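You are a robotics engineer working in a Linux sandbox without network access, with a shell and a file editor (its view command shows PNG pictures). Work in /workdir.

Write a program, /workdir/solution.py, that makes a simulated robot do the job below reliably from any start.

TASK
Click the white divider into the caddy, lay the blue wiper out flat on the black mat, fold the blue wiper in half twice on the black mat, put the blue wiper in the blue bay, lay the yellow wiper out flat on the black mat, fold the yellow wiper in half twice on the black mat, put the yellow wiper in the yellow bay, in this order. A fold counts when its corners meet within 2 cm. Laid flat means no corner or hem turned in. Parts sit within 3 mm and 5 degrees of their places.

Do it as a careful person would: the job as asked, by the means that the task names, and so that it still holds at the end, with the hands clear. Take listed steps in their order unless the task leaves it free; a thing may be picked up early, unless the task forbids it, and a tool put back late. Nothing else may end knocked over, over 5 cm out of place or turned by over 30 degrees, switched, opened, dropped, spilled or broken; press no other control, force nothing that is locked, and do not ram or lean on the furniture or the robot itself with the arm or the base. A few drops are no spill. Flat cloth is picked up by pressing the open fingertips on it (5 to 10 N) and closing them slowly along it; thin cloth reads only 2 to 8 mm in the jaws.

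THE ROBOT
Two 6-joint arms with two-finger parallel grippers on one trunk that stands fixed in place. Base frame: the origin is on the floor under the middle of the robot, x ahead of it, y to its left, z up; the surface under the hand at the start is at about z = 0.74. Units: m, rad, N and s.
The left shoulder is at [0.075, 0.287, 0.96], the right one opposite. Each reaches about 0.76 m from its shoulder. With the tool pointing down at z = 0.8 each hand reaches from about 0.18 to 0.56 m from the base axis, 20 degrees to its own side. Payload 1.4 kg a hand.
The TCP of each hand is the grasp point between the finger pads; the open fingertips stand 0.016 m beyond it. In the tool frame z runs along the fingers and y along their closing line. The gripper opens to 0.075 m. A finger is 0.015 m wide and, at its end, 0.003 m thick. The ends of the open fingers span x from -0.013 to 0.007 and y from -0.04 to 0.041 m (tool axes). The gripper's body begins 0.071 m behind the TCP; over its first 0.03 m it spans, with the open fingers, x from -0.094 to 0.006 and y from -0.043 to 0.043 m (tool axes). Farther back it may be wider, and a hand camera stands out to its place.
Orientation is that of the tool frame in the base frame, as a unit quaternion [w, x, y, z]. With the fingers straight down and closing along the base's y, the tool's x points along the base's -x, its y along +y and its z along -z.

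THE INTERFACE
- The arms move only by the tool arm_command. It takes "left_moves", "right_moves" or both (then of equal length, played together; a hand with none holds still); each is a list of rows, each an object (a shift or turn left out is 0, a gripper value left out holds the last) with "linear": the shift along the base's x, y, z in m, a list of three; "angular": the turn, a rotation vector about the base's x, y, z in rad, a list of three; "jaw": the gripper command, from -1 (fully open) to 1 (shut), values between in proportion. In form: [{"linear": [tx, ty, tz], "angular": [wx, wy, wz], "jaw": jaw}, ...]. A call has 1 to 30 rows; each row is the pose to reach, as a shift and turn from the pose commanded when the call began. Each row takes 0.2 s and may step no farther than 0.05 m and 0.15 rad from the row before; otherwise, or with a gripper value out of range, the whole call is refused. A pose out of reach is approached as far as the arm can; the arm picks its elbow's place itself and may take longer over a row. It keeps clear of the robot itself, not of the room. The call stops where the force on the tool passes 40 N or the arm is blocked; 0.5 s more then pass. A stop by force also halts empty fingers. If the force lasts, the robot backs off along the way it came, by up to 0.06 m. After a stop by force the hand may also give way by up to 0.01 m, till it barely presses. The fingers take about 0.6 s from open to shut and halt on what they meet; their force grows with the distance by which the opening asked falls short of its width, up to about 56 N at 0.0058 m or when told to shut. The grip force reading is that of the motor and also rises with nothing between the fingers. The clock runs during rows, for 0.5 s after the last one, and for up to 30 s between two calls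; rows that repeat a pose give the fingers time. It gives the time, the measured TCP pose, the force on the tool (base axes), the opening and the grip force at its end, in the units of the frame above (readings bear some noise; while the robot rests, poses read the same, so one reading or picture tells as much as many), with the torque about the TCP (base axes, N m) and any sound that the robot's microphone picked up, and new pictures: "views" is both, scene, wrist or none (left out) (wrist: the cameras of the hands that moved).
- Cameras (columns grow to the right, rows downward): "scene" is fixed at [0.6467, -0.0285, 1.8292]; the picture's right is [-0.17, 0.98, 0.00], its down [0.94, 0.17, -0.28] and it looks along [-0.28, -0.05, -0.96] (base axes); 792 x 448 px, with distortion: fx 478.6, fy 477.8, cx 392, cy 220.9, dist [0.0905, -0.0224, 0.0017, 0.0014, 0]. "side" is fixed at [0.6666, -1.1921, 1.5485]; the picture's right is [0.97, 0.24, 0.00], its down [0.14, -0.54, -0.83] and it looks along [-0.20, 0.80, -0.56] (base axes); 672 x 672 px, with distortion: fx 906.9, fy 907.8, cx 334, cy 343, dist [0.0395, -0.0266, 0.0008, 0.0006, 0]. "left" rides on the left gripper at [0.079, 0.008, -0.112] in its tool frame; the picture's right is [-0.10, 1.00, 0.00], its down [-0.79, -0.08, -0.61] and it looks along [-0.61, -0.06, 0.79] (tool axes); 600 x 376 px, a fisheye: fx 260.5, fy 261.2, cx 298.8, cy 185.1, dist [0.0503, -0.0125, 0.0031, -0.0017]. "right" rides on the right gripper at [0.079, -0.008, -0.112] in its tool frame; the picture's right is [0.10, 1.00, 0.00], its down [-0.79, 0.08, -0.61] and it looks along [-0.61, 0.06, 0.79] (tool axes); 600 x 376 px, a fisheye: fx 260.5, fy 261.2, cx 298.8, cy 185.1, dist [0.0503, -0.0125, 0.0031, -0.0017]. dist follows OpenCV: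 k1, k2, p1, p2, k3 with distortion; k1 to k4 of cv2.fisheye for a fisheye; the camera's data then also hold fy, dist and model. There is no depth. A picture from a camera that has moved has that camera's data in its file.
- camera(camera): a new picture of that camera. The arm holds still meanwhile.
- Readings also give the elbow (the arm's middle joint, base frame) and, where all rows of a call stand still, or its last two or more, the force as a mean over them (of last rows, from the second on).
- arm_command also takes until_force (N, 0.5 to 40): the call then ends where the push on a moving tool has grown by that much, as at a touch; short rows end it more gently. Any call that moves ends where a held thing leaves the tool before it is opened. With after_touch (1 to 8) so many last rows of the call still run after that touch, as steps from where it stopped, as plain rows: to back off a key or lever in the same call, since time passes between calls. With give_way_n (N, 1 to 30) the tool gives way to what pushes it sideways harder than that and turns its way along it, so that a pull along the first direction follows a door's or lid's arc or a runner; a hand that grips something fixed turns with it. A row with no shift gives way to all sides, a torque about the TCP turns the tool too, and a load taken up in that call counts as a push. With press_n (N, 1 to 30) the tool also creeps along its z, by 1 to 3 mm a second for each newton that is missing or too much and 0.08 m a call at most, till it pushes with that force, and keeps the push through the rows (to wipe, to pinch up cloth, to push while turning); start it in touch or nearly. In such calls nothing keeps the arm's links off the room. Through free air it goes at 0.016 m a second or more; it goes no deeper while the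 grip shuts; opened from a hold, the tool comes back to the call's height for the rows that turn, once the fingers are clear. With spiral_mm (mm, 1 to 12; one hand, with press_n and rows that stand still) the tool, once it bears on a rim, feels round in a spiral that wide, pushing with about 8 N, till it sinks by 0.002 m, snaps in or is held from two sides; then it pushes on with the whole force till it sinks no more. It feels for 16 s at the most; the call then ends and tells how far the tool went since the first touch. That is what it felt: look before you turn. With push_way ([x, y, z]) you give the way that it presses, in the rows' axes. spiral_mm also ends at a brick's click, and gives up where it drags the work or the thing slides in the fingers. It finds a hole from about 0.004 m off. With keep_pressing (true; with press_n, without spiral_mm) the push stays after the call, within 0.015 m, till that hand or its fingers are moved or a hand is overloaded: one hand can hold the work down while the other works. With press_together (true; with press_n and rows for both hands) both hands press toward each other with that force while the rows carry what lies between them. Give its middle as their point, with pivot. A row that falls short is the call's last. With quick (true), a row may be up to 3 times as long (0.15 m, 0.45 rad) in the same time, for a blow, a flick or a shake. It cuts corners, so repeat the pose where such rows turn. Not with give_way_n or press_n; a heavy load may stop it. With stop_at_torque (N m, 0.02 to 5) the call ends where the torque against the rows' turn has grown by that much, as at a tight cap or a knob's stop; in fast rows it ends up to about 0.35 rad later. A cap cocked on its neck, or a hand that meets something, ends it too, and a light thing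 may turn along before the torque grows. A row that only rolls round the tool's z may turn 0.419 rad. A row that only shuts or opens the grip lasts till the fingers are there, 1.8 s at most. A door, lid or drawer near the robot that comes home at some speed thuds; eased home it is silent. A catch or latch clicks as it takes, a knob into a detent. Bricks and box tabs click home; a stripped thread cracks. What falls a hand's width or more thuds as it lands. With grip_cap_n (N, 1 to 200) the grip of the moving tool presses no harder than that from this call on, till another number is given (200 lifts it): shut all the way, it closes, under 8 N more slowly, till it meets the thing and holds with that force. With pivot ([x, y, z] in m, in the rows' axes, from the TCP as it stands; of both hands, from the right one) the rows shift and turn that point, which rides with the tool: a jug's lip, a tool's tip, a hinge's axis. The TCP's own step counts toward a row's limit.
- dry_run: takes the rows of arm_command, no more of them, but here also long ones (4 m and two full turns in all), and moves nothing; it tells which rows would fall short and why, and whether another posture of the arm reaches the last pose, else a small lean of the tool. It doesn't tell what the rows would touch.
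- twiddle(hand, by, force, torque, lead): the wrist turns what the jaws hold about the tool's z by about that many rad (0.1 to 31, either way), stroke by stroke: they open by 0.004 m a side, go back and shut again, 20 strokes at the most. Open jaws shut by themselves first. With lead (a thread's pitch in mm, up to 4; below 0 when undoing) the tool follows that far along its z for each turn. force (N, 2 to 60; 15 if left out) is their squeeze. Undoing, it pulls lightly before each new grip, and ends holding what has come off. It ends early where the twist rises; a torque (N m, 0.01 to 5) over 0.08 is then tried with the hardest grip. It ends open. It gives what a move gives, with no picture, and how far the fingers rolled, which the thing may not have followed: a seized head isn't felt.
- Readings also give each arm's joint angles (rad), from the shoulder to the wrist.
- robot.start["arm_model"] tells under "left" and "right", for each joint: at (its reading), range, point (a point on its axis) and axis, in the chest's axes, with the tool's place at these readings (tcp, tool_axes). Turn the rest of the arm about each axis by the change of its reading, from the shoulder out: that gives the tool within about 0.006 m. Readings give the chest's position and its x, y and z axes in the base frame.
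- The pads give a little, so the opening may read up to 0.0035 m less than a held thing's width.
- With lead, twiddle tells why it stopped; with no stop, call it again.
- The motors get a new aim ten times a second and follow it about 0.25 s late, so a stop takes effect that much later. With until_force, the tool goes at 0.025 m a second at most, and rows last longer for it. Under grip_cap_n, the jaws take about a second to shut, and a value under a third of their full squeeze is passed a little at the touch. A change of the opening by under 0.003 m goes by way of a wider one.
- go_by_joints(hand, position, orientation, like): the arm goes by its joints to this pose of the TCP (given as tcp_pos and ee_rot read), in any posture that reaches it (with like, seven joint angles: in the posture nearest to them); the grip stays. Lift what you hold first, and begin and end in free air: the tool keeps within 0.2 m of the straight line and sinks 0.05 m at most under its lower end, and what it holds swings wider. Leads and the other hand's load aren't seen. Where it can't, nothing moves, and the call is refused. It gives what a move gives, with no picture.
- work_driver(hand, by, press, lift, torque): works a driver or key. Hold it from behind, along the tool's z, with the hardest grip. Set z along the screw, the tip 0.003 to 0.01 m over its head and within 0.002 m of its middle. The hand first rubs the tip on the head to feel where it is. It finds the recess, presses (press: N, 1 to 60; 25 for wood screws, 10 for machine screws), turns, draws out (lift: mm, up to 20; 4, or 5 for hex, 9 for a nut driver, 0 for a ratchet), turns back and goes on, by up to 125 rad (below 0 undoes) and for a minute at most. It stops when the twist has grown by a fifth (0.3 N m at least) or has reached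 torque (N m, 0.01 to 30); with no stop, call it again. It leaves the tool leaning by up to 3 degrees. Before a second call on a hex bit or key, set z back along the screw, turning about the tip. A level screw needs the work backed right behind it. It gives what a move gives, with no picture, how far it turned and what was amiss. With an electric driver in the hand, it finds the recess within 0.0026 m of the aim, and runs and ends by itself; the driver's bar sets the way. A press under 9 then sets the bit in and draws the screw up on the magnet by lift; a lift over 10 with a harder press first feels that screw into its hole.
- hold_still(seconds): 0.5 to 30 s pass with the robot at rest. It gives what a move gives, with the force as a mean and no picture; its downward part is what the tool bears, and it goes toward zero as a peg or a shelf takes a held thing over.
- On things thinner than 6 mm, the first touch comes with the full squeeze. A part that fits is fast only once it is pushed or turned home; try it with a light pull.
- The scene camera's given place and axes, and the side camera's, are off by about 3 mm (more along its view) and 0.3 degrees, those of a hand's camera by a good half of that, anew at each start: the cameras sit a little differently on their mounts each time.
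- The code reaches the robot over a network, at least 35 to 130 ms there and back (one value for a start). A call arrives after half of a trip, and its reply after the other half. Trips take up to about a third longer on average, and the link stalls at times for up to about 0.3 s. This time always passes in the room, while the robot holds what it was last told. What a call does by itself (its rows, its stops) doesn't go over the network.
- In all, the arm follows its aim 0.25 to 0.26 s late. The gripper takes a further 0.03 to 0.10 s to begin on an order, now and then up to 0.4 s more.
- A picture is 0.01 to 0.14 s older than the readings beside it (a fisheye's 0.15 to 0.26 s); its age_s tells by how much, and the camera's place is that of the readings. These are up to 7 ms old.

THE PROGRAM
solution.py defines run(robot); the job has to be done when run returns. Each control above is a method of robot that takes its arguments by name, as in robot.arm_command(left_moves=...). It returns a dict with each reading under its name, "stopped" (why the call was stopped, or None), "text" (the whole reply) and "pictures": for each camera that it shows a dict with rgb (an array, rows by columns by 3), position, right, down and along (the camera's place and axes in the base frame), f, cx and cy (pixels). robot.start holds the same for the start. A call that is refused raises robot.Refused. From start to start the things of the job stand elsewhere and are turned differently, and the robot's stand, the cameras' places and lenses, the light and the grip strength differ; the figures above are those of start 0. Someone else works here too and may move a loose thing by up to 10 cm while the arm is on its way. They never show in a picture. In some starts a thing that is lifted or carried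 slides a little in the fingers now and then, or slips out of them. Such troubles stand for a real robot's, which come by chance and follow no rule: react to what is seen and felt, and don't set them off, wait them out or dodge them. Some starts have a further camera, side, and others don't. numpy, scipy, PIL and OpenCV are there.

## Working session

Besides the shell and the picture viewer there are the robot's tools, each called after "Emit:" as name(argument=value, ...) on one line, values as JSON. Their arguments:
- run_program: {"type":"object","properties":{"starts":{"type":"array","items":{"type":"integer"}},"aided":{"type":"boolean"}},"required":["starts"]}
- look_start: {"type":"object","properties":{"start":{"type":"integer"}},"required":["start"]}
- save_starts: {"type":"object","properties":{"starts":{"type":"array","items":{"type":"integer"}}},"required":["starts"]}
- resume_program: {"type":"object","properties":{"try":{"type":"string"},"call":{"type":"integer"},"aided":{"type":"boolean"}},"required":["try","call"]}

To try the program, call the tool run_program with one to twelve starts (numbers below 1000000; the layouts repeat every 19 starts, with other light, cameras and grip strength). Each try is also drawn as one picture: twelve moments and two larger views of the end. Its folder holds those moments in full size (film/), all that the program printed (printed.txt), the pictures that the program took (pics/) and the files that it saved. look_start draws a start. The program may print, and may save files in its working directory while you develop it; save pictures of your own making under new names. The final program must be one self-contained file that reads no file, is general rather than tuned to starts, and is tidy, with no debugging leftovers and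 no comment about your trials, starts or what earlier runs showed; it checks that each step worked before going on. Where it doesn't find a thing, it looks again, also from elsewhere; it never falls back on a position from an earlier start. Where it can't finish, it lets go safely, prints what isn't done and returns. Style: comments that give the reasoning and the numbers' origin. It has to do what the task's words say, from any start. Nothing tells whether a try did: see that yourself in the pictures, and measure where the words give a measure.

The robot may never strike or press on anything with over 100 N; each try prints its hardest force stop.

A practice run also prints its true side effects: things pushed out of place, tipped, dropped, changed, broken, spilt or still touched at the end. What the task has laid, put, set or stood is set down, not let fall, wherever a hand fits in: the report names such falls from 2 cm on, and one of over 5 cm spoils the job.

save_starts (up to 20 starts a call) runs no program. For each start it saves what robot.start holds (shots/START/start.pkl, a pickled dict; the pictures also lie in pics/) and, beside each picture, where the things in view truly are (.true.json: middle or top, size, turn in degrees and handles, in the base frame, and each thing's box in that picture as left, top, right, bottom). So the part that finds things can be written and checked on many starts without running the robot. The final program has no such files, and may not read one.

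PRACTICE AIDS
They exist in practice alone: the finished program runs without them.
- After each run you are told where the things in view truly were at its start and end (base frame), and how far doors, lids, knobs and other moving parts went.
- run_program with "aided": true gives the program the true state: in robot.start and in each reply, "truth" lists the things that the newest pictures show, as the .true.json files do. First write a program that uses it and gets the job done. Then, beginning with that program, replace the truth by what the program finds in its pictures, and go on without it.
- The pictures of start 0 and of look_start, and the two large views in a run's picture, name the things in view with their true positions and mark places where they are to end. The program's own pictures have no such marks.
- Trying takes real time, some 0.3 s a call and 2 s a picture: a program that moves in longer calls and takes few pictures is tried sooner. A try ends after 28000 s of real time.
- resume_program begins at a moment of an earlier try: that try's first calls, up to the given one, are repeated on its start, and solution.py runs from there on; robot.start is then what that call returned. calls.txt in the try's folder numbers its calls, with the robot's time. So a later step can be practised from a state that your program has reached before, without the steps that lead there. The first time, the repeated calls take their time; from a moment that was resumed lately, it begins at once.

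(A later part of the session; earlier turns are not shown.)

```bash
cd /workdir; cat parts/60_outline.py parts/70_handling.py
```

```text
# ----------------------------------------------------------------------------------------------
# Seeing a wiper: a square of stiffish cloth, known by its colour and read by its outline.
# ----------------------------------------------------------------------------------------------

WIPER_SIDE, PLY = 0.285, 0.0025


def hue(view, colour):
    """How much of the colour each point has: in grey levels, and as 1 for cloth, 0 for the mat."""
    red, _, blue = np.moveaxis(cv2.GaussianBlur(view.rgb, (0, 0), 1), -1, 0)
    tint, usual = (blue - red, 0.44) if colour == "blue" else (red - blue, 0.66)
    return tint, tint / (blue + red + 20) / usual


def cloth_mask(view, colour):
    """Where a top view shows the colour, with the border halfway through the lens's blur."""
    tint, share = hue(view, colour)
    rough, blur = share > 0.57, round(0.003 / view.pitch)
    border = morph(rough, cv2.MORPH_GRADIENT, blur)
    full = cv2.dilate(tint, np.ones((2 * blur + 5,) * 2))
    return np.where(border, tint > 0.45 * full, rough) & view.seen


class Corner:
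    """A corner of an outline, with the directions in which its two edges leave it."""

    def __init__(self, points, index):
        # The edges are read from 6 to 24 mm off the corner, where the lens has not rounded them.
        edges = [points[(index + s * np.arange(3, 13)) % len(points)] for s in (1, -1)]
        self.ahead, self.back = (unit(np.polyfit(np.arange(10), e, 1)[0]) for e in edges)
        self.index, self.tip = index, points[index]
        self.angle = (heading(self.back) - heading(self.ahead)) % 360
        self.inward = heading(self.ahead) + self.angle / 2
        normals = np.cross(UP, [self.ahead, self.back])
        offsets = [(e - self.tip) @ n for e, n in zip(edges, normals)]
        beyond = np.linalg.lstsq(normals, np.mean(offsets, 1), rcond=0.2)[0]
        self.tip = self.tip + beyond
        # A corner of the cloth itself is square and pointed; the end of a pleat is round.
        self.doubt = (((self.angle - 90) / 22) ** 2 + (max(norm(beyond) - 0.002, 0) / 0.003) ** 2
                      + (np.std(offsets, 1).max() / 0.0008) ** 2)


class Outline:
    """What shows of a wiper from above."""

    STEP = 0.002

    def __init__(self, view, mask):
        self.view, self.mask = view, mask
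        self.share = mask.sum() * (view.pitch / WIPER_SIDE) ** 2  # 1 when it lies flat
        self.middle = view.points[mask].mean(0)
        self.depth = cv2.distanceTransform(mask.astype(np.uint8), cv2.DIST_L2, 5) * view.pitch
        contours, _ = cv2.findContours(mask.astype(np.uint8), cv2.RETR_EXTERNAL,
                                       cv2.CHAIN_APPROX_NONE)
        ring = gaussian_filter1d(view.place(max(contours, key=len)), 1.5, axis=0, mode="wrap")
        way = np.cumsum(norm(ring - np.roll(ring, 1, axis=0), axis=1))
        self.points = np.column_stack([np.interp(np.arange(0, way[-1], self.STEP), way, axis,
                                                 period=way[-1]) for axis in ring.T])
        ahead, back = (np.roll(self.points, s, axis=0) - self.points for s in (-8, 8))
        self.bend = wrap(heading(ahead.T) - heading(-back.T))  # anticlockwise: above 0 if convex
        peaks = (self.bend == maximum_filter1d(self.bend, 15, mode="wrap")) & (self.bend > 35)
        self.corners = [Corner(self.points, index) for index in np.flatnonzero(peaks)]

    @classmethod
    def find(cls, cam, bench, colour):
        """The wiper-sized patch of the colour nearest to the mat, outside the caddy, or None."""
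        low, high = BENCH_LOW, BENCH_HIGH
        for pitch in (0.003, 0.001):
            view = TopView(cam, low, high, MAT_Z + PLY, pitch)
            mask = cloth_mask(view, colour) & (depth_inside(bench.caddy_outline(), view.points) < 0)
            _, labels = cv2.connectedComponents(morph(mask, cv2.MORPH_OPEN, 2).astype(np.uint8))
            shares = np.bincount(labels.ravel())[1:] * (pitch / WIPER_SIDE) ** 2
            sized = 1 + np.flatnonzero((shares > 0.08) & (shares < 1.2))
            distances = [norm(view.points[labels == label].mean(0) - bench.mat) for label in sized]
            if min(distances, default=1) > 0.6:  # beyond that, it is somebody else's cloth
                return None
            patch = labels == sized[np.argmin(distances)]
            low, high = view.points[patch].min(0) - 0.06, view.points[patch].max(0) + 0.06
        return cls(view, binary_fill_holes(patch))

    def hems(self):
        """(doubt, corner, next corner) for stretches that may be a whole hem, likeliest first."""
        found = []
        for first, second in itertools.permutations(self.corners, 2):
            steps = (second.index - first.index) % len(self.points)
            short = WIPER_SIDE - steps * self.STEP  # waves take up some of its length
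            if -0.03 < short < 0.15:
                bend = np.roll(self.bend, -first.index)[10:steps - 9]
                kinks = (min(bend.min(), 0) / 30) ** 2 + (max(bend.max(), 0) / 60) ** 2
                found.append((first.doubt + second.doubt + kinks + (short / 0.06) ** 2,
                              first, second))
        return sorted(found, key=lambda hem: hem[0])


class Quad:
    """The four-cornered figure that a spread or folded wiper's outline makes.

    Its corners run anticlockwise: near right, far right, far left, near left.
    """

    def __init__(self, outline):
        points = outline.points
        middle, size, angle = cv2.minAreaRect(points[:, :2].astype(np.float32))
        corners = np.roll(rectangle(at(middle, points[0, 2]), *size, angle),
                          round(angle / 90), axis=0)
        for _ in range(2):
            corners = np.array([meeting(points, corner, corners[[i - 1, i - 3]] - corner,
                                        (0.022, 0.07))  # far enough off to skip a turned-in tip
                                for i, corner in enumerate(corners)])
        self.corners, self.middle = corners, corners.mean(0)
        edges = np.roll(corners, -1, axis=0) - corners
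        self.sides = norm(edges, axis=1)
        self.shear = (norm(corners[2] - corners[0]) - norm(corners[3] - corners[1])) / 2 ** 0.5
        self.angle = np.average(wrap(heading(edges.T) - [0, 90, 180, 270]), weights=self.sides)
        apart = norm(points[:, None] - corners, axis=-1)
        self.outs = self.angle + np.array([-135, -45, 45, 135])
        outs = np.array([toward(out) for out in self.outs])
        reach, aside = points @ outs.T, points @ np.cross(UP, outs).T
        self.diagonals = np.ptp(reach[:, :2], axis=0)  # from tip to tip
        # The outline's width 5 mm short of each tip: 15 mm with blur, twice that if turned in.
        self.bluntness = np.ma.array(aside, mask=reach < reach.max(0) - 0.005).ptp(0).filled()
        self.waviness = np.abs(depth_inside(corners, points[apart.min(1) > 0.025])).max(initial=0)


def meeting(points, corner, ways, span):
    """Where two edges meet that leave about corner in these directions, read over span from it."""
    normals, offsets = [], []
    for along in map(unit, ways):
        across = np.cross(UP, along)
        s, t = (points - corner) @ along, (points - corner) @ across
        near = (s > span[0]) & (s < span[1]) & (np.abs(t) < 0.8 * s)
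        slope, offset = np.polyfit(s[near], t[near], 1) if near.sum() > 9 else (0, 0)
        normals.append(across - np.clip(slope, -0.5, 0.5) * along)
        offsets.append(offset)
    return corner + np.linalg.lstsq(normals, offsets, rcond=None)[0]


def corner_in(cam, colour, guess, out):
    """The tip of the cloth's corner that points in the heading out, within 6 cm of guess."""
    view = TopView(cam, guess - 0.06, guess + 0.06, MAT_Z + PLY, 0.001)
    _, share = hue(view, colour)  # in a hand's shadow it falls to a third
    points = view.points[morph((share > 0.33) & view.seen, cv2.MORPH_OPEN, 1)]
    need(len(points) > 100, "it has been moved")
    return points[np.argsort(points @ toward(out))[-3:]].mean(0)


# ----------------------------------------------------------------------------------------------
# Handling cloth with the fingertips.
# ----------------------------------------------------------------------------------------------

PINCH = 0.04  # the least opening that gathers a ridge tall enough to hold
MARGIN = 0.016  # nearer to a hem, a closing finger slides off it
HOVER = 0.07  # from here a hand's camera sees both the cloth and enough landmarks
BITE = 0.028  # of a hem, this much makes a loop that holds, yet springs flat when let go
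RELEASE = 0.028  # let go this high, a held hem has room to uncurl; the rest lies already
BETWEEN_HANDS = np.array([0.435, -0.03, MAT_Z])  # here they can face each other clear of the trunk


class Scoop:
    """A grip on an edge: one finger pins the cloth, the other sweeps the edge up against it."""

    def __init__(self, pin, out, yaw, tilt, bite=BITE):
        self.pin, self.out, self.yaw, self.tilt = pin, out, yaw, tilt
        self.gap = bite + 0.012
        self.shut = pin, tool(yaw, tilt)

    def pose(self, misses):
        """Rolled by 2 degrees, the sweeping finger stands a ply lower than the other. A miss
        mostly means that the other stood on several plies, seldom that it did not pin."""
        return (self.pin + toward(self.out) * self.gap / 2,
                lean(self.shut[1], self.out, (2, 8, 5, 0.5)[misses % 4]))


class Handling:
    """The moves from which a wiper's steps are made."""

    def __init__(self, work, colour):
        self.work, self.arms, self.bench, self.colour = work, work.arms, work.bench, colour
        self.hand = work.arms.hand
        self.outline = self.other = self.doubted = None
        self.missed = []  # where scoops have come up empty

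    def see(self):
        for cam in self.work.viewpoints("left"):
            self.outline = Outline.find(cam, self.bench, self.colour)
            self.other = Outline.find(cam, self.bench, "yellow") if self.colour == "blue" else None
            if self.outline:
                return self.outline
        raise Trouble("it is nowhere to be seen")

    def on_mat(self, wish, length, width):
        """The place nearest to wish for a piece this size: on the mat, clear of the other wiper."""
        places = TopView.grid(wish - [0.005, 0.25, 0], wish + 0.25, MAT_Z, 0.005).reshape(-1, 3)
        corners = places[:, None] + rectangle(np.zeros(3), length, width, 0)
        lack = np.maximum(0.02 - depth_inside(self.bench.mat_outline, corners).min(1), 0)
        if self.other:
            clear = np.abs(self.other.points[::4, :2] - places[:, None, :2]) - (length / 2, width / 2)
            lack += 0.5 * np.maximum(0.04 - clear.max(-1).min(-1), 0)
        return places[np.argmin(norm(places - wish, axis=1) + 6 * lack)]

    def lies_on_mat(self, quad):
        return depth_inside(self.bench.mat_outline, quad.corners).min() > 0.002

    def surface(self, point):
        return at(point, self.bench.ground(point) + PLY / 2)

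    def still_there(self, cam, point):
        """Whether a hand's camera shows the cloth round a point as the outline has it."""
        view = TopView(cam, point - 0.04, point + 0.04, self.outline.view.z, 0.001)
        expected = sample(self.outline.mask.astype(np.float32), self.outline.view.cell(view.points))
        _, found = hue(view, self.colour)  # in the hand's shadow it falls to a third
        missing, extra = (morph(wrong & view.seen, cv2.MORPH_OPEN, 3).sum() / (view.seen.sum() + 1)
                          for wrong in ((found < 0.2) & (expected > 0.5),
                                        (found > 0.6) & (expected < 0.5)))
        print("TEST still", round(missing, 2), round(extra, 2))
        # Seen aslant, a heap also covers ground behind it. If the next overview shows the wiper
        # where it was, the alarm is not believed again.
        unmoved = self.doubted is not None and norm(self.doubted - self.outline.middle) < 0.004
        if unmoved or (missing < 0.1 and extra < 0.2):
            return True
        self.doubted = self.outline.middle
        return False

    def touch(self, poses, gap, force, marks=(), run_ups=()):
        """Set the open fingertips on the cloth and press.

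        Where marks gives a hand a corner and its heading, the hand keeps its distance from that
        corner as its own camera shows it, which is three times as sharp as the scene camera.
        """
        arms, poses = self.arms, dict(poses)
        over = {name: self.hand[name].leaning(tip + HOVER * UP, turn)
                for name, (tip, turn) in poses.items()}
        need(arms.travel(over, gap=gap, views="wrist"), "a hand could not get there")
        for name, (tip, turn) in poses.items():
            cam = arms.look(name)
            need(self.outline is None or self.still_there(cam, tip), "it has been moved")
            if name in marks:
                offs = [at(corner_in(cam, self.colour, corner, out) - corner, 0)
                        for corner, out in listed(marks[name])]
                DEBUG("mark", self, cam, name, listed(marks[name]), offs)
                poses[name] = tip + np.clip(offs, -0.012, 0.012).mean(0), turn
        down = {}
        for name, (tip, turn) in poses.items():
            steps = np.outer((0.02, 0.014, 0.008), UP)
            if name in run_ups:
                steps = [at(run_ups[name], 0.02), at(run_ups[name], 0.004), 0.004 * UP]
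            down[name] = [self.hand[name].leaning(tip + step, turn) for step in steps]
        if not arms.move(down, speed=0.06):
            self.missed += [tip for tip, _ in poses.values()]
            raise Trouble("a hand was blocked")
        arms.stay(poses, [None] * 6, press_n=force)

    def pinch(self, poses, marks=()):
        PINCH = P["pinch"]
        self.touch(poses, PINCH, P["pforce"], marks)
        DEBUG("pinching", self, poses)
        self.arms.stay(poses, [PINCH * 2 / 3, PINCH / 3, 0, 0], press_n=P["pforce"])
        self.tighten(poses)
        DEBUG("pinched", self, poses)
        self.check_grip(poses)

    def scoop(self, grips):
        arms, rows = self.arms, {}
        self.touch({name: grip.pose(sum(norm(pin - grip.pin) < 0.04 for pin in self.missed))
                    for name, grip in grips.items()},
                   {name: grip.gap for name, grip in grips.items()}, 8)
        DEBUG("pressed", self, grips)
        for name, grip in grips.items():
            tip, turn = arms.commanded[name]
            # The hand follows by nearly half the closing, so that the pinning finger stays put.
            rows[name] = [(tip - toward(grip.out) * 0.45 * (grip.gap - gap), turn, gap)
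                          for gap in (*np.linspace(grip.gap, 0, 6)[1:], 0)]
        arms.play(rows, press_n=8)
        self.tighten(grips)
        DEBUG("scooped", self, grips)
        self.missed += [grip.pin for name, grip in grips.items() if not self.holds(name)]
        self.check_grip(grips)

    def tighten(self, names):
        """Fingers that rub on the mat may halt early, too weak to hold: they shut once more."""
        halted = [name for name in names if self.arms.squeeze(name) < 14]
        if halted:
            self.arms.stay(halted, [max(map(self.arms.gap, halted)) + 0.004, 0, 0])

    def holds(self, name):
        """Shut on a ridge of cloth the jaws read 2 mm, and under 0.5 mm on nothing."""
        return self.arms.gap(name) > 0.0005

    def check_grip(self, names):
        need(all(map(self.holds, names)), "it is not in the fingers")

    def carry(self, ways, **options):
        need(self.arms.move(ways, **options), "a hand could not go on")
        self.check_grip(ways)

    def let_go(self, names, gap=0.05):
        self.arms.stay(names, [gap / 2, gap, gap])
        self.arms.rise(names, 0.05)

    def withdraw(self, name):
        """Draw leaning fingers back along themselves, so that they lift no cloth."""
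        tip, turn = self.arms.commanded[name]
        self.arms.glide({name: (tip - turn.apply([0, 0, 0.07]), turn)}, speed=0.06)

    def put_down(self):
        """Lower whatever a hand still holds to the bench, and free the hands."""
        arms = self.arms
        poses = {name: arms.where(name) for name in HANDS}
        busy = [name for name in HANDS if norm(poses[name][0] - PARKED[name][0]) > 0.05]
        holding = [name for name in busy if arms.gap(name) < 0.02
                   and poses[name][0][2] > TABLE_Z + 0.03]
        if holding:
            shift = self.bench.mat[0] - 0.07 - np.mean([poses[name][0][0] for name in holding])
            arms.move({name: self.hand[name].leaning(at(poses[name][0] + [shift, 0, 0], MAT_Z + 0.015),
                                                     tool(tool_angles(poses[name][1])[0], 15))
                       for name in holding}, speed=0.1)
        shut = [name for name in busy if arms.gap(name) < 0.02]
        if shut:
            arms.stay(shut, [0.02, 0.04, 0.04])
        if busy:
            arms.rise(busy, HOVER)

    def trail(self, name, drop):
        """Lift what one hand holds till it hangs free, and lay it out toward that hand's side."""
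        hand, middle = self.hand[name], self.on_mat(BETWEEN_HANDS, WIPER_SIDE, WIPER_SIDE)

        def path(*stations):
            places = [middle + [0, aside * SIDE[name], height] for aside, height in stations]
            return {name: [hand.pose(place, hand.bearing(place), 10) for place in places]}

        self.arms.rise([name], 0.06)
        self.carry(path((-0.03, 0.2), (-0.1, drop + 0.02)), rest=5)
        DEBUG("shaken", self)
        self.carry(path((-0.08, drop - 0.08), (0.13, 0.04), (0.16, RELEASE)), speed=0.1)
        self.let_go([name])

    def slide(self, ways, gap=0.005, **aiming):
        """Press lightly and push the cloth along: it clings to the pads more than to the mat."""
        self.touch({name: way[0] for name, way in ways.items()}, gap, 5, **aiming)
        sunk = {name: (self.arms.where(name)[0] - way[0][0]) * UP for name, way in ways.items()}
        self.arms.move({name: [(tip + sunk[name], turn) for tip, turn in way[1:]]
                        for name, way in ways.items()}, speed=0.05, press_n=3, rest=1)
        self.arms.rise(ways, HOVER)

    def along(self, name, path):
        """Poses for sliding along a path, with the hand as it points from its shoulder."""
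        yaw = self.hand[name].bearing(np.mean(path, 0))
        # The camera stands 10 cm behind the fingertips: near the trunk it is turned aside.
        aside = np.degrees(np.arccos(np.clip((np.min(path, 0)[0] - CLEAR_OF_TRUNK) / 0.1, 0, 1)))
        if abs(yaw) < aside:
            yaw = aside * SIDE[name] * (1 if yaw * SIDE[name] > 15 else -1)
        return [self.hand[name].pose(self.surface(place), yaw, 10) for place in path]

    def turn(self, middle, goal, spots, angle, gap=0.03):
        """Slide the whole wiper round by angle and its middle to goal, with a hand on each spot.

        Spread fingers pass the turn on best. But side by side the wrists need 15 cm, so on
        spots closer than that they lean apart, and then only shut fingers both touch.
        """
        angle, ways = angle + np.clip(angle, -3, 3), {}  # the cloth stays 3 degrees behind
        close = norm(spots[0] - spots[1]) < 0.15
        for name, spot in zip(HANDS, spots):
            hand, shares = self.hand[name], np.linspace(0, 1, 7)
            path = [self.surface(mix(middle, goal, share) + spun(spot - middle, share * angle))
                    for share in shares]
            yaw, roll = (0, 12 * SIDE[name]) if close else (hand.bearing(np.mean(path, 0)), 0)
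            ways[name] = [hand.leaning(place, tool(yaw + (share - 0.5) * angle, 10, roll))
                          for place, share in zip(path, shares)]
        self.slide(ways, 0.005 if close else gap)
```

```bash
cd /workdir; cat parts/75_flat.py parts/85_stow.py
```

```text
class LayFlat(Handling):
    """Hang the wiper from the two ends of a hem, draw it out over the mat, and smooth it."""

    HEMS = ([2, 1], [3, 0])  # the far and the near one, by the left and right hand's corners
    DIAGONALS = ([2, 0], [3, 1])

    def __init__(self, work, colour):
        super().__init__(work, colour)
        self.place = None
        self.best_share = 0
        self.gripped = self.HEMS[0]
        self.tried = []  # outward headings of the hems that have been hung to no avail
        self.curled, self.unrolled = None, False  # the corners that are to be ironed next
        self.turned = False
        self.passes = self.retouches = self.squarings = 0

    def run(self):
        for _ in range(P["rounds"]):
            quad = Quad(self.see())
            self.place = self.on_mat(BETWEEN_HANDS, WIPER_SIDE + 0.03, WIPER_SIDE + 0.01)
            print("TEST quad", round(self.outline.share, 3), (quad.sides * 1e3).round(), (quad.bluntness * 1e3).round(), round(quad.waviness * 1e3), round(quad.angle), round(quad.shear * 1e3))
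            try:
                # A stroke would iron a large dog-ear in for good; hanging, it falls open.
                if (self.outline.share < 0.85 or quad.waviness > 0.025
                        or quad.bluntness.max() > 0.05):
                    self.spread()
                elif self.smooth(quad):
                    return
            except Trouble as trouble:
                print(f"Laying the {self.colour} wiper flat: {trouble}; trying again.")
                self.put_down()
        raise Trouble("it does not lie flat")

    def spread(self):
        """Hang it from the likeliest hem, or first tow that hem to where both hands reach it."""
        self.curled, self.unrolled, self.turned = None, False, False
        self.retouches = self.squarings = 0
        if self.outline.share > self.best_share + 0.08:
            self.best_share, self.tried = self.outline.share, []
        options = []
        for doubt, first, second in self.outline.hems()[:6]:
            held, out = self.hem_grips(first, second), heading(second.tip - first.tip) - 90
            effort = 6 if not held else sum(grip.tilt + 80 - abs(yaw)
                                            for grip, yaw, _ in held.values()) / 70
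            repeats = sum(abs(wrap(out - before)) < 45 for before in self.tried)
            options.append((doubt + effort + 7 * repeats, first, second, held, out))
        for _, first, second, held, out in sorted(options, key=lambda option: option[0]):
            if held:
                turned = self.hang(held) - out
            elif norm(self.outline.middle - self.place) < 0.1 and abs(wrap(out, 180)) > 30:
                turned = self.swivel(-wrap(out, 180))
            else:
                turned = self.tow(first, second)
            if turned is not None:
                self.tried = [before + turned for before in self.tried + [out] * bool(held)]
                break
        else:
            self.fetch()
        self.missed.clear()

    def fetch(self):
        """With no corner to be had, lift it by any fold and trail it across the mat."""
        outline = self.outline
        name = min(HANDS, key=lambda name: norm(self.hand[name].base - outline.middle))
        hand, inner = self.hand[name], outline.view.points[outline.depth > 0.5 * min(outline.depth.max(), 0.05)]
        spot = self.surface(inner[norm(inner - mix(self.place, hand.base, 0.3), axis=1).argmin()])
        print("TEST fetch", name, spot)
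        self.pinch({name: hand.pose(spot, hand.bearing(spot), 10)})
        self.trail(name, 0.3)

    def smooth(self, quad):
        """Whether the opened wiper lies flat and square. If not, it gets the stroke it needs.

        A corner that has been gripped tends to roll under. Stroked outward it would roll on, so
        the cloth is first drawn away from it, which unrolls it, and only then is it pressed flat.
        """
        blunt = quad.bluntness.max() > min(quad.bluntness.min() + 0.012, 0.025) + 0.002 * self.passes ** 2
        slack = max(WIPER_SIDE - quad.sides.min(), quad.waviness - 0.003) > 0.009 + 0.002 * self.passes
        if (self.retouches or not P['iron']) and self.unrolled and not (blunt or slack):
            self.curled, self.unrolled = None, False
        if not self.curled and (blunt or slack or abs(quad.angle) > 10 or not self.lies_on_mat(quad)):
            self.passes, self.retouches = self.passes + 1, self.retouches + 1
            worst = np.argmax(quad.bluntness if blunt else norm(quad.corners - self.place, axis=1))
            self.curled = self.HEMS[worst in (0, 3)]
        if self.retouches > 4 or (self.unrolled and quad.sides.min() < WIPER_SIDE - 0.026):
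            self.spread()
        elif self.curled:
            drawn = self.HEMS[1 - self.HEMS.index(self.curled)]
            away = unit(quad.middle - quad.corners[self.curled].mean(0))
            beyond = (quad.middle - self.place) @ away
            if self.unrolled:
                square = rectangle(quad.middle, WIPER_SIDE, WIPER_SIDE, quad.angle)
                shift = (quad.corners - square)[drawn].mean(0) - max(0.006, beyond - 0.02) * away
                self.stroke(quad, self.curled, square + shift,
                            quad.bluntness.argmax() if blunt and self.retouches else None)
                self.curled = None
            else:
                self.stroke(quad, drawn, rectangle(self.place + np.clip(beyond + 0.035, 0.01, 0.05) * away,
                                                   WIPER_SIDE + 0.005, WIPER_SIDE + 0.005, 0))
            self.unrolled = not self.unrolled
        elif not self.turned and quad.diagonals[0] < quad.diagonals[1] + 0.001:
            # The weave is stiffer along one diagonal, which therefore lies a little longer. The
            # second fold keeps the plies in line best with that one ending at the far left.
            self.turned = True
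            self.swivel(100 if self.gripped == self.HEMS[0] else -100, 0.13, 0.005)
            self.curled = self.HEMS[0]  # turning leaves a ruck in the near hem
            self.gripped = [2, 3]  # on the left, they end under the other plies
        elif abs(quad.shear - P["shear"]) > 0.008 + 0.002 * self.squarings and self.squarings < 3:
            # The weave shears easily and stays so: stretch the shorter diagonal.
            self.squarings += 1
            pair = self.DIAGONALS[int(quad.shear > P["shear"])]
            fixed = pair[pair[1] in self.gripped]
            # Some of it springs back, and an arm that draws inward falls short of its aim.
            extra = abs(quad.shear - P["shear"]) + (0.017 if fixed in self.HEMS[0] else 0.007)
            self.stroke(quad, pair, mix(quad.corners[fixed], quad.corners, 1 + extra / 2 / WIPER_SIDE))
        else:
            return True
        return False

    def stroke(self, quad, pair, goals, raised=None):
        """Slide two corners to their goals, pressing so near the tips that these are ironed."""
        paths, marks, run_ups = {}, {}, {}
        for name, i in zip(HANDS, pair):
            curled = i in self.gripped or quad.bluntness[i] > 0.024
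            inset = 0.012 if i == raised else 0.045 if curled else 0.024
            spot = quad.corners[i] - inset * toward(quad.outs[i])
            shift = at(goals[i] - quad.corners[i], 0)
            # Rubbing on the mat, the soft arm stays behind by up to a centimetre.
            paths[name] = self.along(name, [spot, spot + shift + unit(shift) * min(0.003 + norm(shift), 0.01)])
            if i == raised:
                run_ups[name] = -0.04 * toward(quad.outs[i])
            else:
                marks[name] = quad.corners[i], quad.outs[i]
        print("TEST smooth", pair + [9] * len(run_ups), ((goals - quad.corners)[pair, :2] * 1e3).round().tolist())
        self.slide(paths, marks=marks, run_ups=run_ups)

    def corner_grips(self, name, corner, tilts=(10, 20, 30)):
        """The scoops with which a hand can take a corner: over either edge, or over its tip."""
        if sum(norm(pin - corner.tip) < 0.055 for pin in self.missed) >= 3:
            return
        for skew, bite, aside in ((-45, BITE, -P["off"]), (0, P["tipbite"], 0), (45, BITE, P["off"])):
            out = corner.inward + 180 + skew
            pin = self.surface(corner.tip - toward(out) * bite + toward(out + 90) * aside)
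            if self.bench.ground(pin + toward(out) * (bite + 0.02)) < self.bench.ground(pin):
                continue  # the sweeping finger would catch on the mat's edge
            for yaw, least in itertools.product((wrap(out + 90), wrap(out - 90)), tilts):
                tilt = self.hand[name].least_tilt(pin + toward(out) * 0.033, yaw, least)
                if tilt is not None:
                    yield Scoop(pin, out, yaw, tilt, bite)

    def hem_grips(self, first, second):
        """For each hand (scoop, yaw once spread, distance from its corner along the hem), or None."""
        ends = sorted([(first, first.inward - 45), (second, second.inward + 45)],
                      key=lambda end: -end[0].tip[1])
        if ends[0][0].tip[1] - ends[1][0].tip[1] < 0.1:
            return None
        options = [[(grip, wrap(grip.yaw - hem - 90 * SIDE[name]),
                     (grip.pin - corner.tip) @ toward(hem))
                    for grip in self.corner_grips(name, corner)
                    if -1 < wrap(grip.yaw - hem) * SIDE[name] < 91]
                   for name, (corner, hem) in zip(HANDS, ends)]
        pairs = [pair for pair in itertools.product(*options)
                 if hands_apart(grip.shut for grip, _, _ in pair)]
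        # Hands that face each other hold the cloth in its own plane, so it hangs without pleats.
        # A grip over the very tip comes last, since it may bend that tip for good.
        best = min(pairs, default=None, key=lambda pair: sum(
            grip.tilt + np.interp(abs(yaw), (0, 45, 90), (90, 120, 0)) for grip, yaw, _ in pair))
        return best and dict(zip(HANDS, best))

    def hang(self, held):
        grips = {name: grip for name, (grip, _, _) in held.items()}
        left, right = (grips[name].pin for name in HANDS)
        far = np.cross(left - right, self.outline.middle - right)[2] > 0
        way = toward(0 if far else 180)
        drop = WIPER_SIDE - 0.02  # what hangs below the fingertips
        end = self.place + way * (drop - WIPER_SIDE / 2 + 0.015)

        def path(*stations):
            return {name: [self.hand[name].leaning(
                end + toward(90 * SIDE[name]) * (WIPER_SIDE / 2 - used) - way * back + UP * height,
                tool(yaw, 10)) for back, height in stations] for name, (_, yaw, used) in held.items()}

        print("TEST hang", [(round(yaw), round(grip.tilt)) for grip, yaw, _ in held.values()])
        self.scoop(grips)
        self.carry({name: self.hand[name].leaning(grip.pin + 0.05 * UP, grip.shut[1])
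                    for name, grip in grips.items()}, speed=0.1)
        above = (end - self.outline.middle) @ way
        self.carry(path((above, 0.15), (above, drop + 0.03), (drop + 0.04, drop + 0.012)), speed=0.1,
                   rest=4)
        DEBUG("hung", self)
        self.carry(path((drop - 0.02, drop - 0.016), (0.03, 0.04), (0, RELEASE)), speed=0.08)
        self.let_go(HANDS)
        self.curled = self.gripped = self.HEMS[int(way[0] < 0)]
        return heading(way)

    def swivel(self, angle, radius=0.1, gap=0.03):
        """Turn it where it lies, pressing at the two ends of a line through its middle."""
        outline = self.outline
        inner = outline.view.points[outline.depth > 0.6 * min(outline.depth.max(), 0.04)]
        spots = [inner[norm(inner - outline.middle - side * radius * toward(90 - angle / 2),
                            axis=1).argmin()] for side in (1, -1)]
        print("TEST swivel", round(angle))
        self.turn(outline.middle, self.place, spots, angle, gap)
        return angle

    def tow(self, first, second):
        """Tow it by one corner, so that the hem trails across the mat between the hands.

        Gives the angle by which that has turned it, or None if neither corner is within reach.
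        """
        options, middle = [], self.outline.middle
        goals = TopView.grid(self.place - 0.15, self.place + 0.151, MAT_Z, 0.03).reshape(-1, 3)
        for (corner, other), name in itertools.product(((first, second), (second, first)), HANDS):
            # The middle follows like a trailer, whose angle to the course dies away on a tractrix.
            pull, length = heading(corner.tip - middle), norm(corner.tip - middle) + 0.03
            askew = wrap(heading((goals - corner.tip).T) - pull)
            turns = askew - 2 * np.degrees(np.arctan(np.tan(np.radians(askew / 2)) * np.exp(
                -norm(goals - corner.tip, axis=1) / length)))
            ends = goals - [length * toward(pull + turn) for turn in turns]
            costs = (np.abs(wrap(heading(corner.tip - other.tip) + turns - 90, 180))
                     + 500 * norm(ends - self.place, axis=1) + 2 * np.maximum(np.abs(askew) - 60, 0))
            for grip in self.corner_grips(name, corner, (10,)):
                for i in np.argsort(costs)[:25]:
                    tilt = self.hand[name].least_tilt(goals[i], grip.yaw + turns[i])
                    if tilt is not None:
                        skew = abs(wrap(grip.out - corner.inward - 180))
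                        options.append((costs[i] + grip.tilt + (tilt + P["skew"] * skew) / 2, name, grip,
                                        goals[i], turns[i]))
                        break
        if not options:
            return None
        _, name, grip, goal, turn = min(options, key=lambda option: option[0])
        print("TEST tow", name, round(grip.yaw), round(grip.tilt), goal[:2], round(turn))
        self.scoop({name: grip})
        self.carry({name: [self.hand[name].pose(mix(grip.pin, goal, share ** 2) + 0.02 * UP,
                                                grip.yaw + share * turn)
                           for share in np.linspace(0, 1, 4)]}, speed=0.1)
        self.let_go([name])
        return turn



class ShakeOut(Handling):
    """Undo a poor fold: hung from a corner of its top ply, the wiper falls open."""

    def run(self):
        hand, quad = self.hand["left"], Quad(self.see())
        if self.outline.share > 0.7:
            return
        corner = quad.corners[2]  # after either fold, the far left one is the cloth's own
        spot = corner + 0.05 * unit(quad.middle - corner)
        self.pinch({"left": hand.pose(self.surface(spot) + PLY * UP, hand.bearing(spot), 10)})
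        self.trail("left", WIPER_SIDE * 2 ** 0.5 - 0.05)


class Stow(Handling):
    """Tow the folded wiper by its second crease over the caddy's wall: so it cannot fall open.

    Any grip from above holds only the upper plies, which then run ahead of the rest. So the
    left hand arches the crease, and the right one takes it from the side, one finger under it.
    """

    ROLL = 58  # of the right hand: any flatter, and its body would meet the mat
    HOLD = 0.027  # how far it reaches in over the crease
    GAP = 0.045  # so far open, its upper finger passes over the arch

    def __init__(self, work, colour):
        super().__init__(work, colour)
        self.crease = -90  # the heading in which the second crease lies from the wiper's middle
        self.bay = self.way = None

    def run(self):
        bench = self.bench
        for _ in range(P.get("stows", 10)):
            cam = self.work.overview()
            bench.find_caddy(cam)
            self.bay, self.way = bench.bay(self.colour), wrap(bench.caddy_angle, 180) - 90
            self.outline, overhang = Outline.find(cam, bench, self.colour), self.overhang(cam)
            DEBUG("stow", self, cam, overhang)
            if not overhang and not self.outline:
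                return bench.empty_bays.remove(self.colour)
            try:
                if overhang:
                    self.free(overhang)
                elif self.line_up(Quad(self.outline)):
                    self.take(Quad(self.outline))
                    self.tow()
            except Trouble as trouble:
                print(f"Putting the {self.colour} wiper away: {trouble}; trying again.")
                self.put_down()
        raise Trouble("it is not inside its bay")

    def overhang(self, cam):
        """How far the cloth reaches back over the wall that it is towed across; 0 if it is off it."""
        view = TopView(cam, self.bay - 0.25, self.bay + 0.25, CADDY_RIM_Z, 0.002)
        points = view.points[morph(cloth_mask(view, self.colour), cv2.MORPH_OPEN, 2)]
        back = (self.bay - points) @ toward(self.way) - CADDY_SIZE[1] / 2
        return back.max() if np.sum((back > 0.004) & (back < 0.01)) > 5 else 0

    def free(self, overhang):
        """Slide cloth that lies across the wall off it, to the side on which most of it lies."""
        wall, inside = -CADDY_SIZE[1] / 2, WIPER_SIDE / 2 - overhang
        stroke = (wall + inside - 0.04, 0.05) if inside > 0.06 else (wall - overhang + 0.02, -0.26)
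        self.outline = None
        self.slide({"right": self.along("right", self.bay + np.outer(stroke, toward(self.way)))})

    def line_up(self, quad):
        """Whether it lies before its bay with the crease ahead. If not, it is slid there."""
        self.crease += wrap(quad.angle - self.crease, 90)
        self.crease = self.way + wrap(self.crease - self.way)
        wall = self.bay - CADDY_SIZE[1] / 2 * toward(self.way)
        # Both hands have to reach it, and the right one needs 15 cm between crease and wall.
        y = np.clip(quad.middle[1], max(-0.02, wall[1] + 0.24), 0.1)
        leeway = P["slope"] * (y - wall[1])
        place = np.array([np.clip(np.clip(quad.middle[0], wall[0] - leeway, wall[0] + leeway),
                                  0.34, 0.46), y, MAT_Z])
        angle = wrap(heading(wall - place) - self.crease)
        print("TEST stage", round(angle), quad.middle - place)
        if abs(angle) < P["askew"] and norm(quad.middle - place) < 0.035:
            return True
        if quad.middle[1] < -0.12:  # out of the left hand's reach: draw it back by its tail
            tail = 0.04 * unit(place - quad.middle)
            self.slide({"right": self.along("right", [quad.middle + tail, place + tail])})
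        else:
            spots = quad.middle + np.outer([0.065, -0.065], toward(90 - angle / 2))
            self.turn(quad.middle, place, spots, angle)
            self.crease += angle
        return False

    def take(self, quad):
        arms, out = self.arms, toward(self.crease)
        edge = at(quad.corners[np.argsort(quad.corners @ out)[2:]].mean(0), MAT_Z)
        arching = [OPEN, 0.068, 0.061, 0.055]  # that raises the lowest ply by about 15 mm
        self.touch({"left": self.hand["left"].leaning(edge - self.HOLD * out + 3 * PLY * UP,
                                                      tool(self.crease, 32))}, OPEN, 7)
        arms.stay(["left"], arching[1:] + arching[-1:], press_n=7)
        under = self.reach_under(edge, out)
        DEBUG("under", self)
        if not under:
            self.withdraw("right")
        arms.stay(["left"], arching[-2::-1] + [OPEN], press_n=7)
        need(under, "the finger did not get under it")
        tip, turn = arms.commanded["right"]  # as the jaws shut, the lower finger is to stay put
        arms.play({"right": [(tip - turn.apply([0, (self.GAP - gap) / 2, 0]), turn, gap)
                             for gap in (*np.linspace(self.GAP, 0, 7)[1:], 0, 0)]})
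        self.withdraw("left")
        self.work.park(["left"])
        DEBUG("scooped", self, ["right"])
        print("TEST hold", (arms.where("right")[0] - edge) * 1e3)
        self.check_grip(["right"])

    def reach_under(self, edge, out):
        """Feel for the mat with the lower finger, then slide it in just clear, lest it dig in."""
        arms = self.arms
        _, turn = self.hand["right"].leaning(edge + 0.04 * (out + UP),
                                             tool(self.crease + 90, 0, -self.ROLL))
        start = edge + 0.03 * out + turn.apply([0, self.GAP / 2, 0])
        if not arms.travel({"right": self.hand["right"].leaning(start + 0.05 * (out + UP), turn)},
                           gap=self.GAP, views="wrist"):
            return False
        arms.look("right")
        if not arms.move({"right": [(start + height * UP, turn) for height in (0.023, 0.009)]},
                         speed=0.06):
            return False
        arms.stay(["right"], [None] * 6, press_n=2)
        tip, turn = arms.commanded["right"]
        inward = at(start - (0.028 + self.HOLD) * out - arms.where("right")[0], 0)
        return arms.glide({"right": [(tip + P["lift"] * UP + share * inward, turn) for share in (0, 1)]},
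                          speed=0.03, rest=1)

    def tow(self):
        hand, way, held = self.hand["right"], toward(self.way), self.arms.where("right")[0]
        # It swings round behind the hand like a trailer, on a curve that leaves along the
        # crease's heading and ends square to the wall.
        gate = self.bay - 0.15 * way
        reach = norm(gate - held) / 3
        knots = np.array([held, held + reach * toward(self.crease), gate - reach * way, gate])
        stations = [(np.array([(1 - t) ** 3, 3 * t * (1 - t) ** 2, 3 * t * t * (1 - t), t ** 3]) @ knots,
                     0.03 + 0.03 * t ** 3, mix(self.crease, self.way, t), mix(self.ROLL, P["sroll"][0], t))
                    for t in np.linspace(0, 1, 8)]
        # Over the wall, the hand rights itself, so that the crease can go nearly to the far wall.
        stations += [(self.bay + ahead * way, height, self.way, roll) for ahead, height, roll in
                     ((-0.11, 0.07, P["sroll"][0]), (-0.03, 0.07, P["sroll"][1]), (0.03, 0.045, P["sroll"][2]), (P["far"], 0.025, P["sroll"][2]))]
        poses = [hand.leaning(at(place, CADDY_FLOOR_Z + height), tool(crease + 90, 0, -roll))
                 for place, height, crease, roll in stations]
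        self.carry({"right": poses[:9]}, speed=0.06, views="wrist")
        self.crease = self.way
        cam = self.arms.look("right")
        print("TEST caddy", len(fit_level(cam, self.bench.caddy_landmarks(cam["position"]), self.bench.caddy)[2]))
        DEBUG("wall", self)
        self.carry({"right": poses[9:]}, speed=0.06, rest=2)
        DEBUG("in", self)
        self.arms.stay(["right"], [0.008, 0.016, 0.016])
        self.withdraw("right")


def fold_neatly(work, colour):
    for _ in range(P.get("tries", 5)):
        LayFlat(work, colour).run()
        try:
            return Fold(work, colour).run()
        except Trouble as trouble:
            print(f"Folding the {colour} wiper: {trouble}; starting over.")
        shake = ShakeOut(work, colour)
        for _ in range(3):
            shake.put_down()
            try:
                shake.run()
                break
            except Trouble as trouble:
                print(f"Unfolding the {colour} wiper: {trouble}.")
    raise Trouble("its corners do not meet")


def run(robot):
    steps = [("click the divider in", lambda: DividerStep(work).run())]
    for colour in BAYS:
        steps += [(f"lay out and fold the {colour} wiper", lambda c=colour: fold_neatly(work, c)),
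                  (f"put the {colour} wiper in its bay", lambda c=colour: Stow(work, c).run())]
    work = None
    try:
        work = Workplace(robot)
        while steps:
            steps[0][1]()
            print("Done:", steps.pop(0)[0])
    except (Trouble, robot.Refused) as trouble:
        print(f"Giving up: {trouble}. Not done: {'; '.join(name for name, _ in steps)}.")
        if work:
            Handling(work, None).put_down()
            work.park()
```

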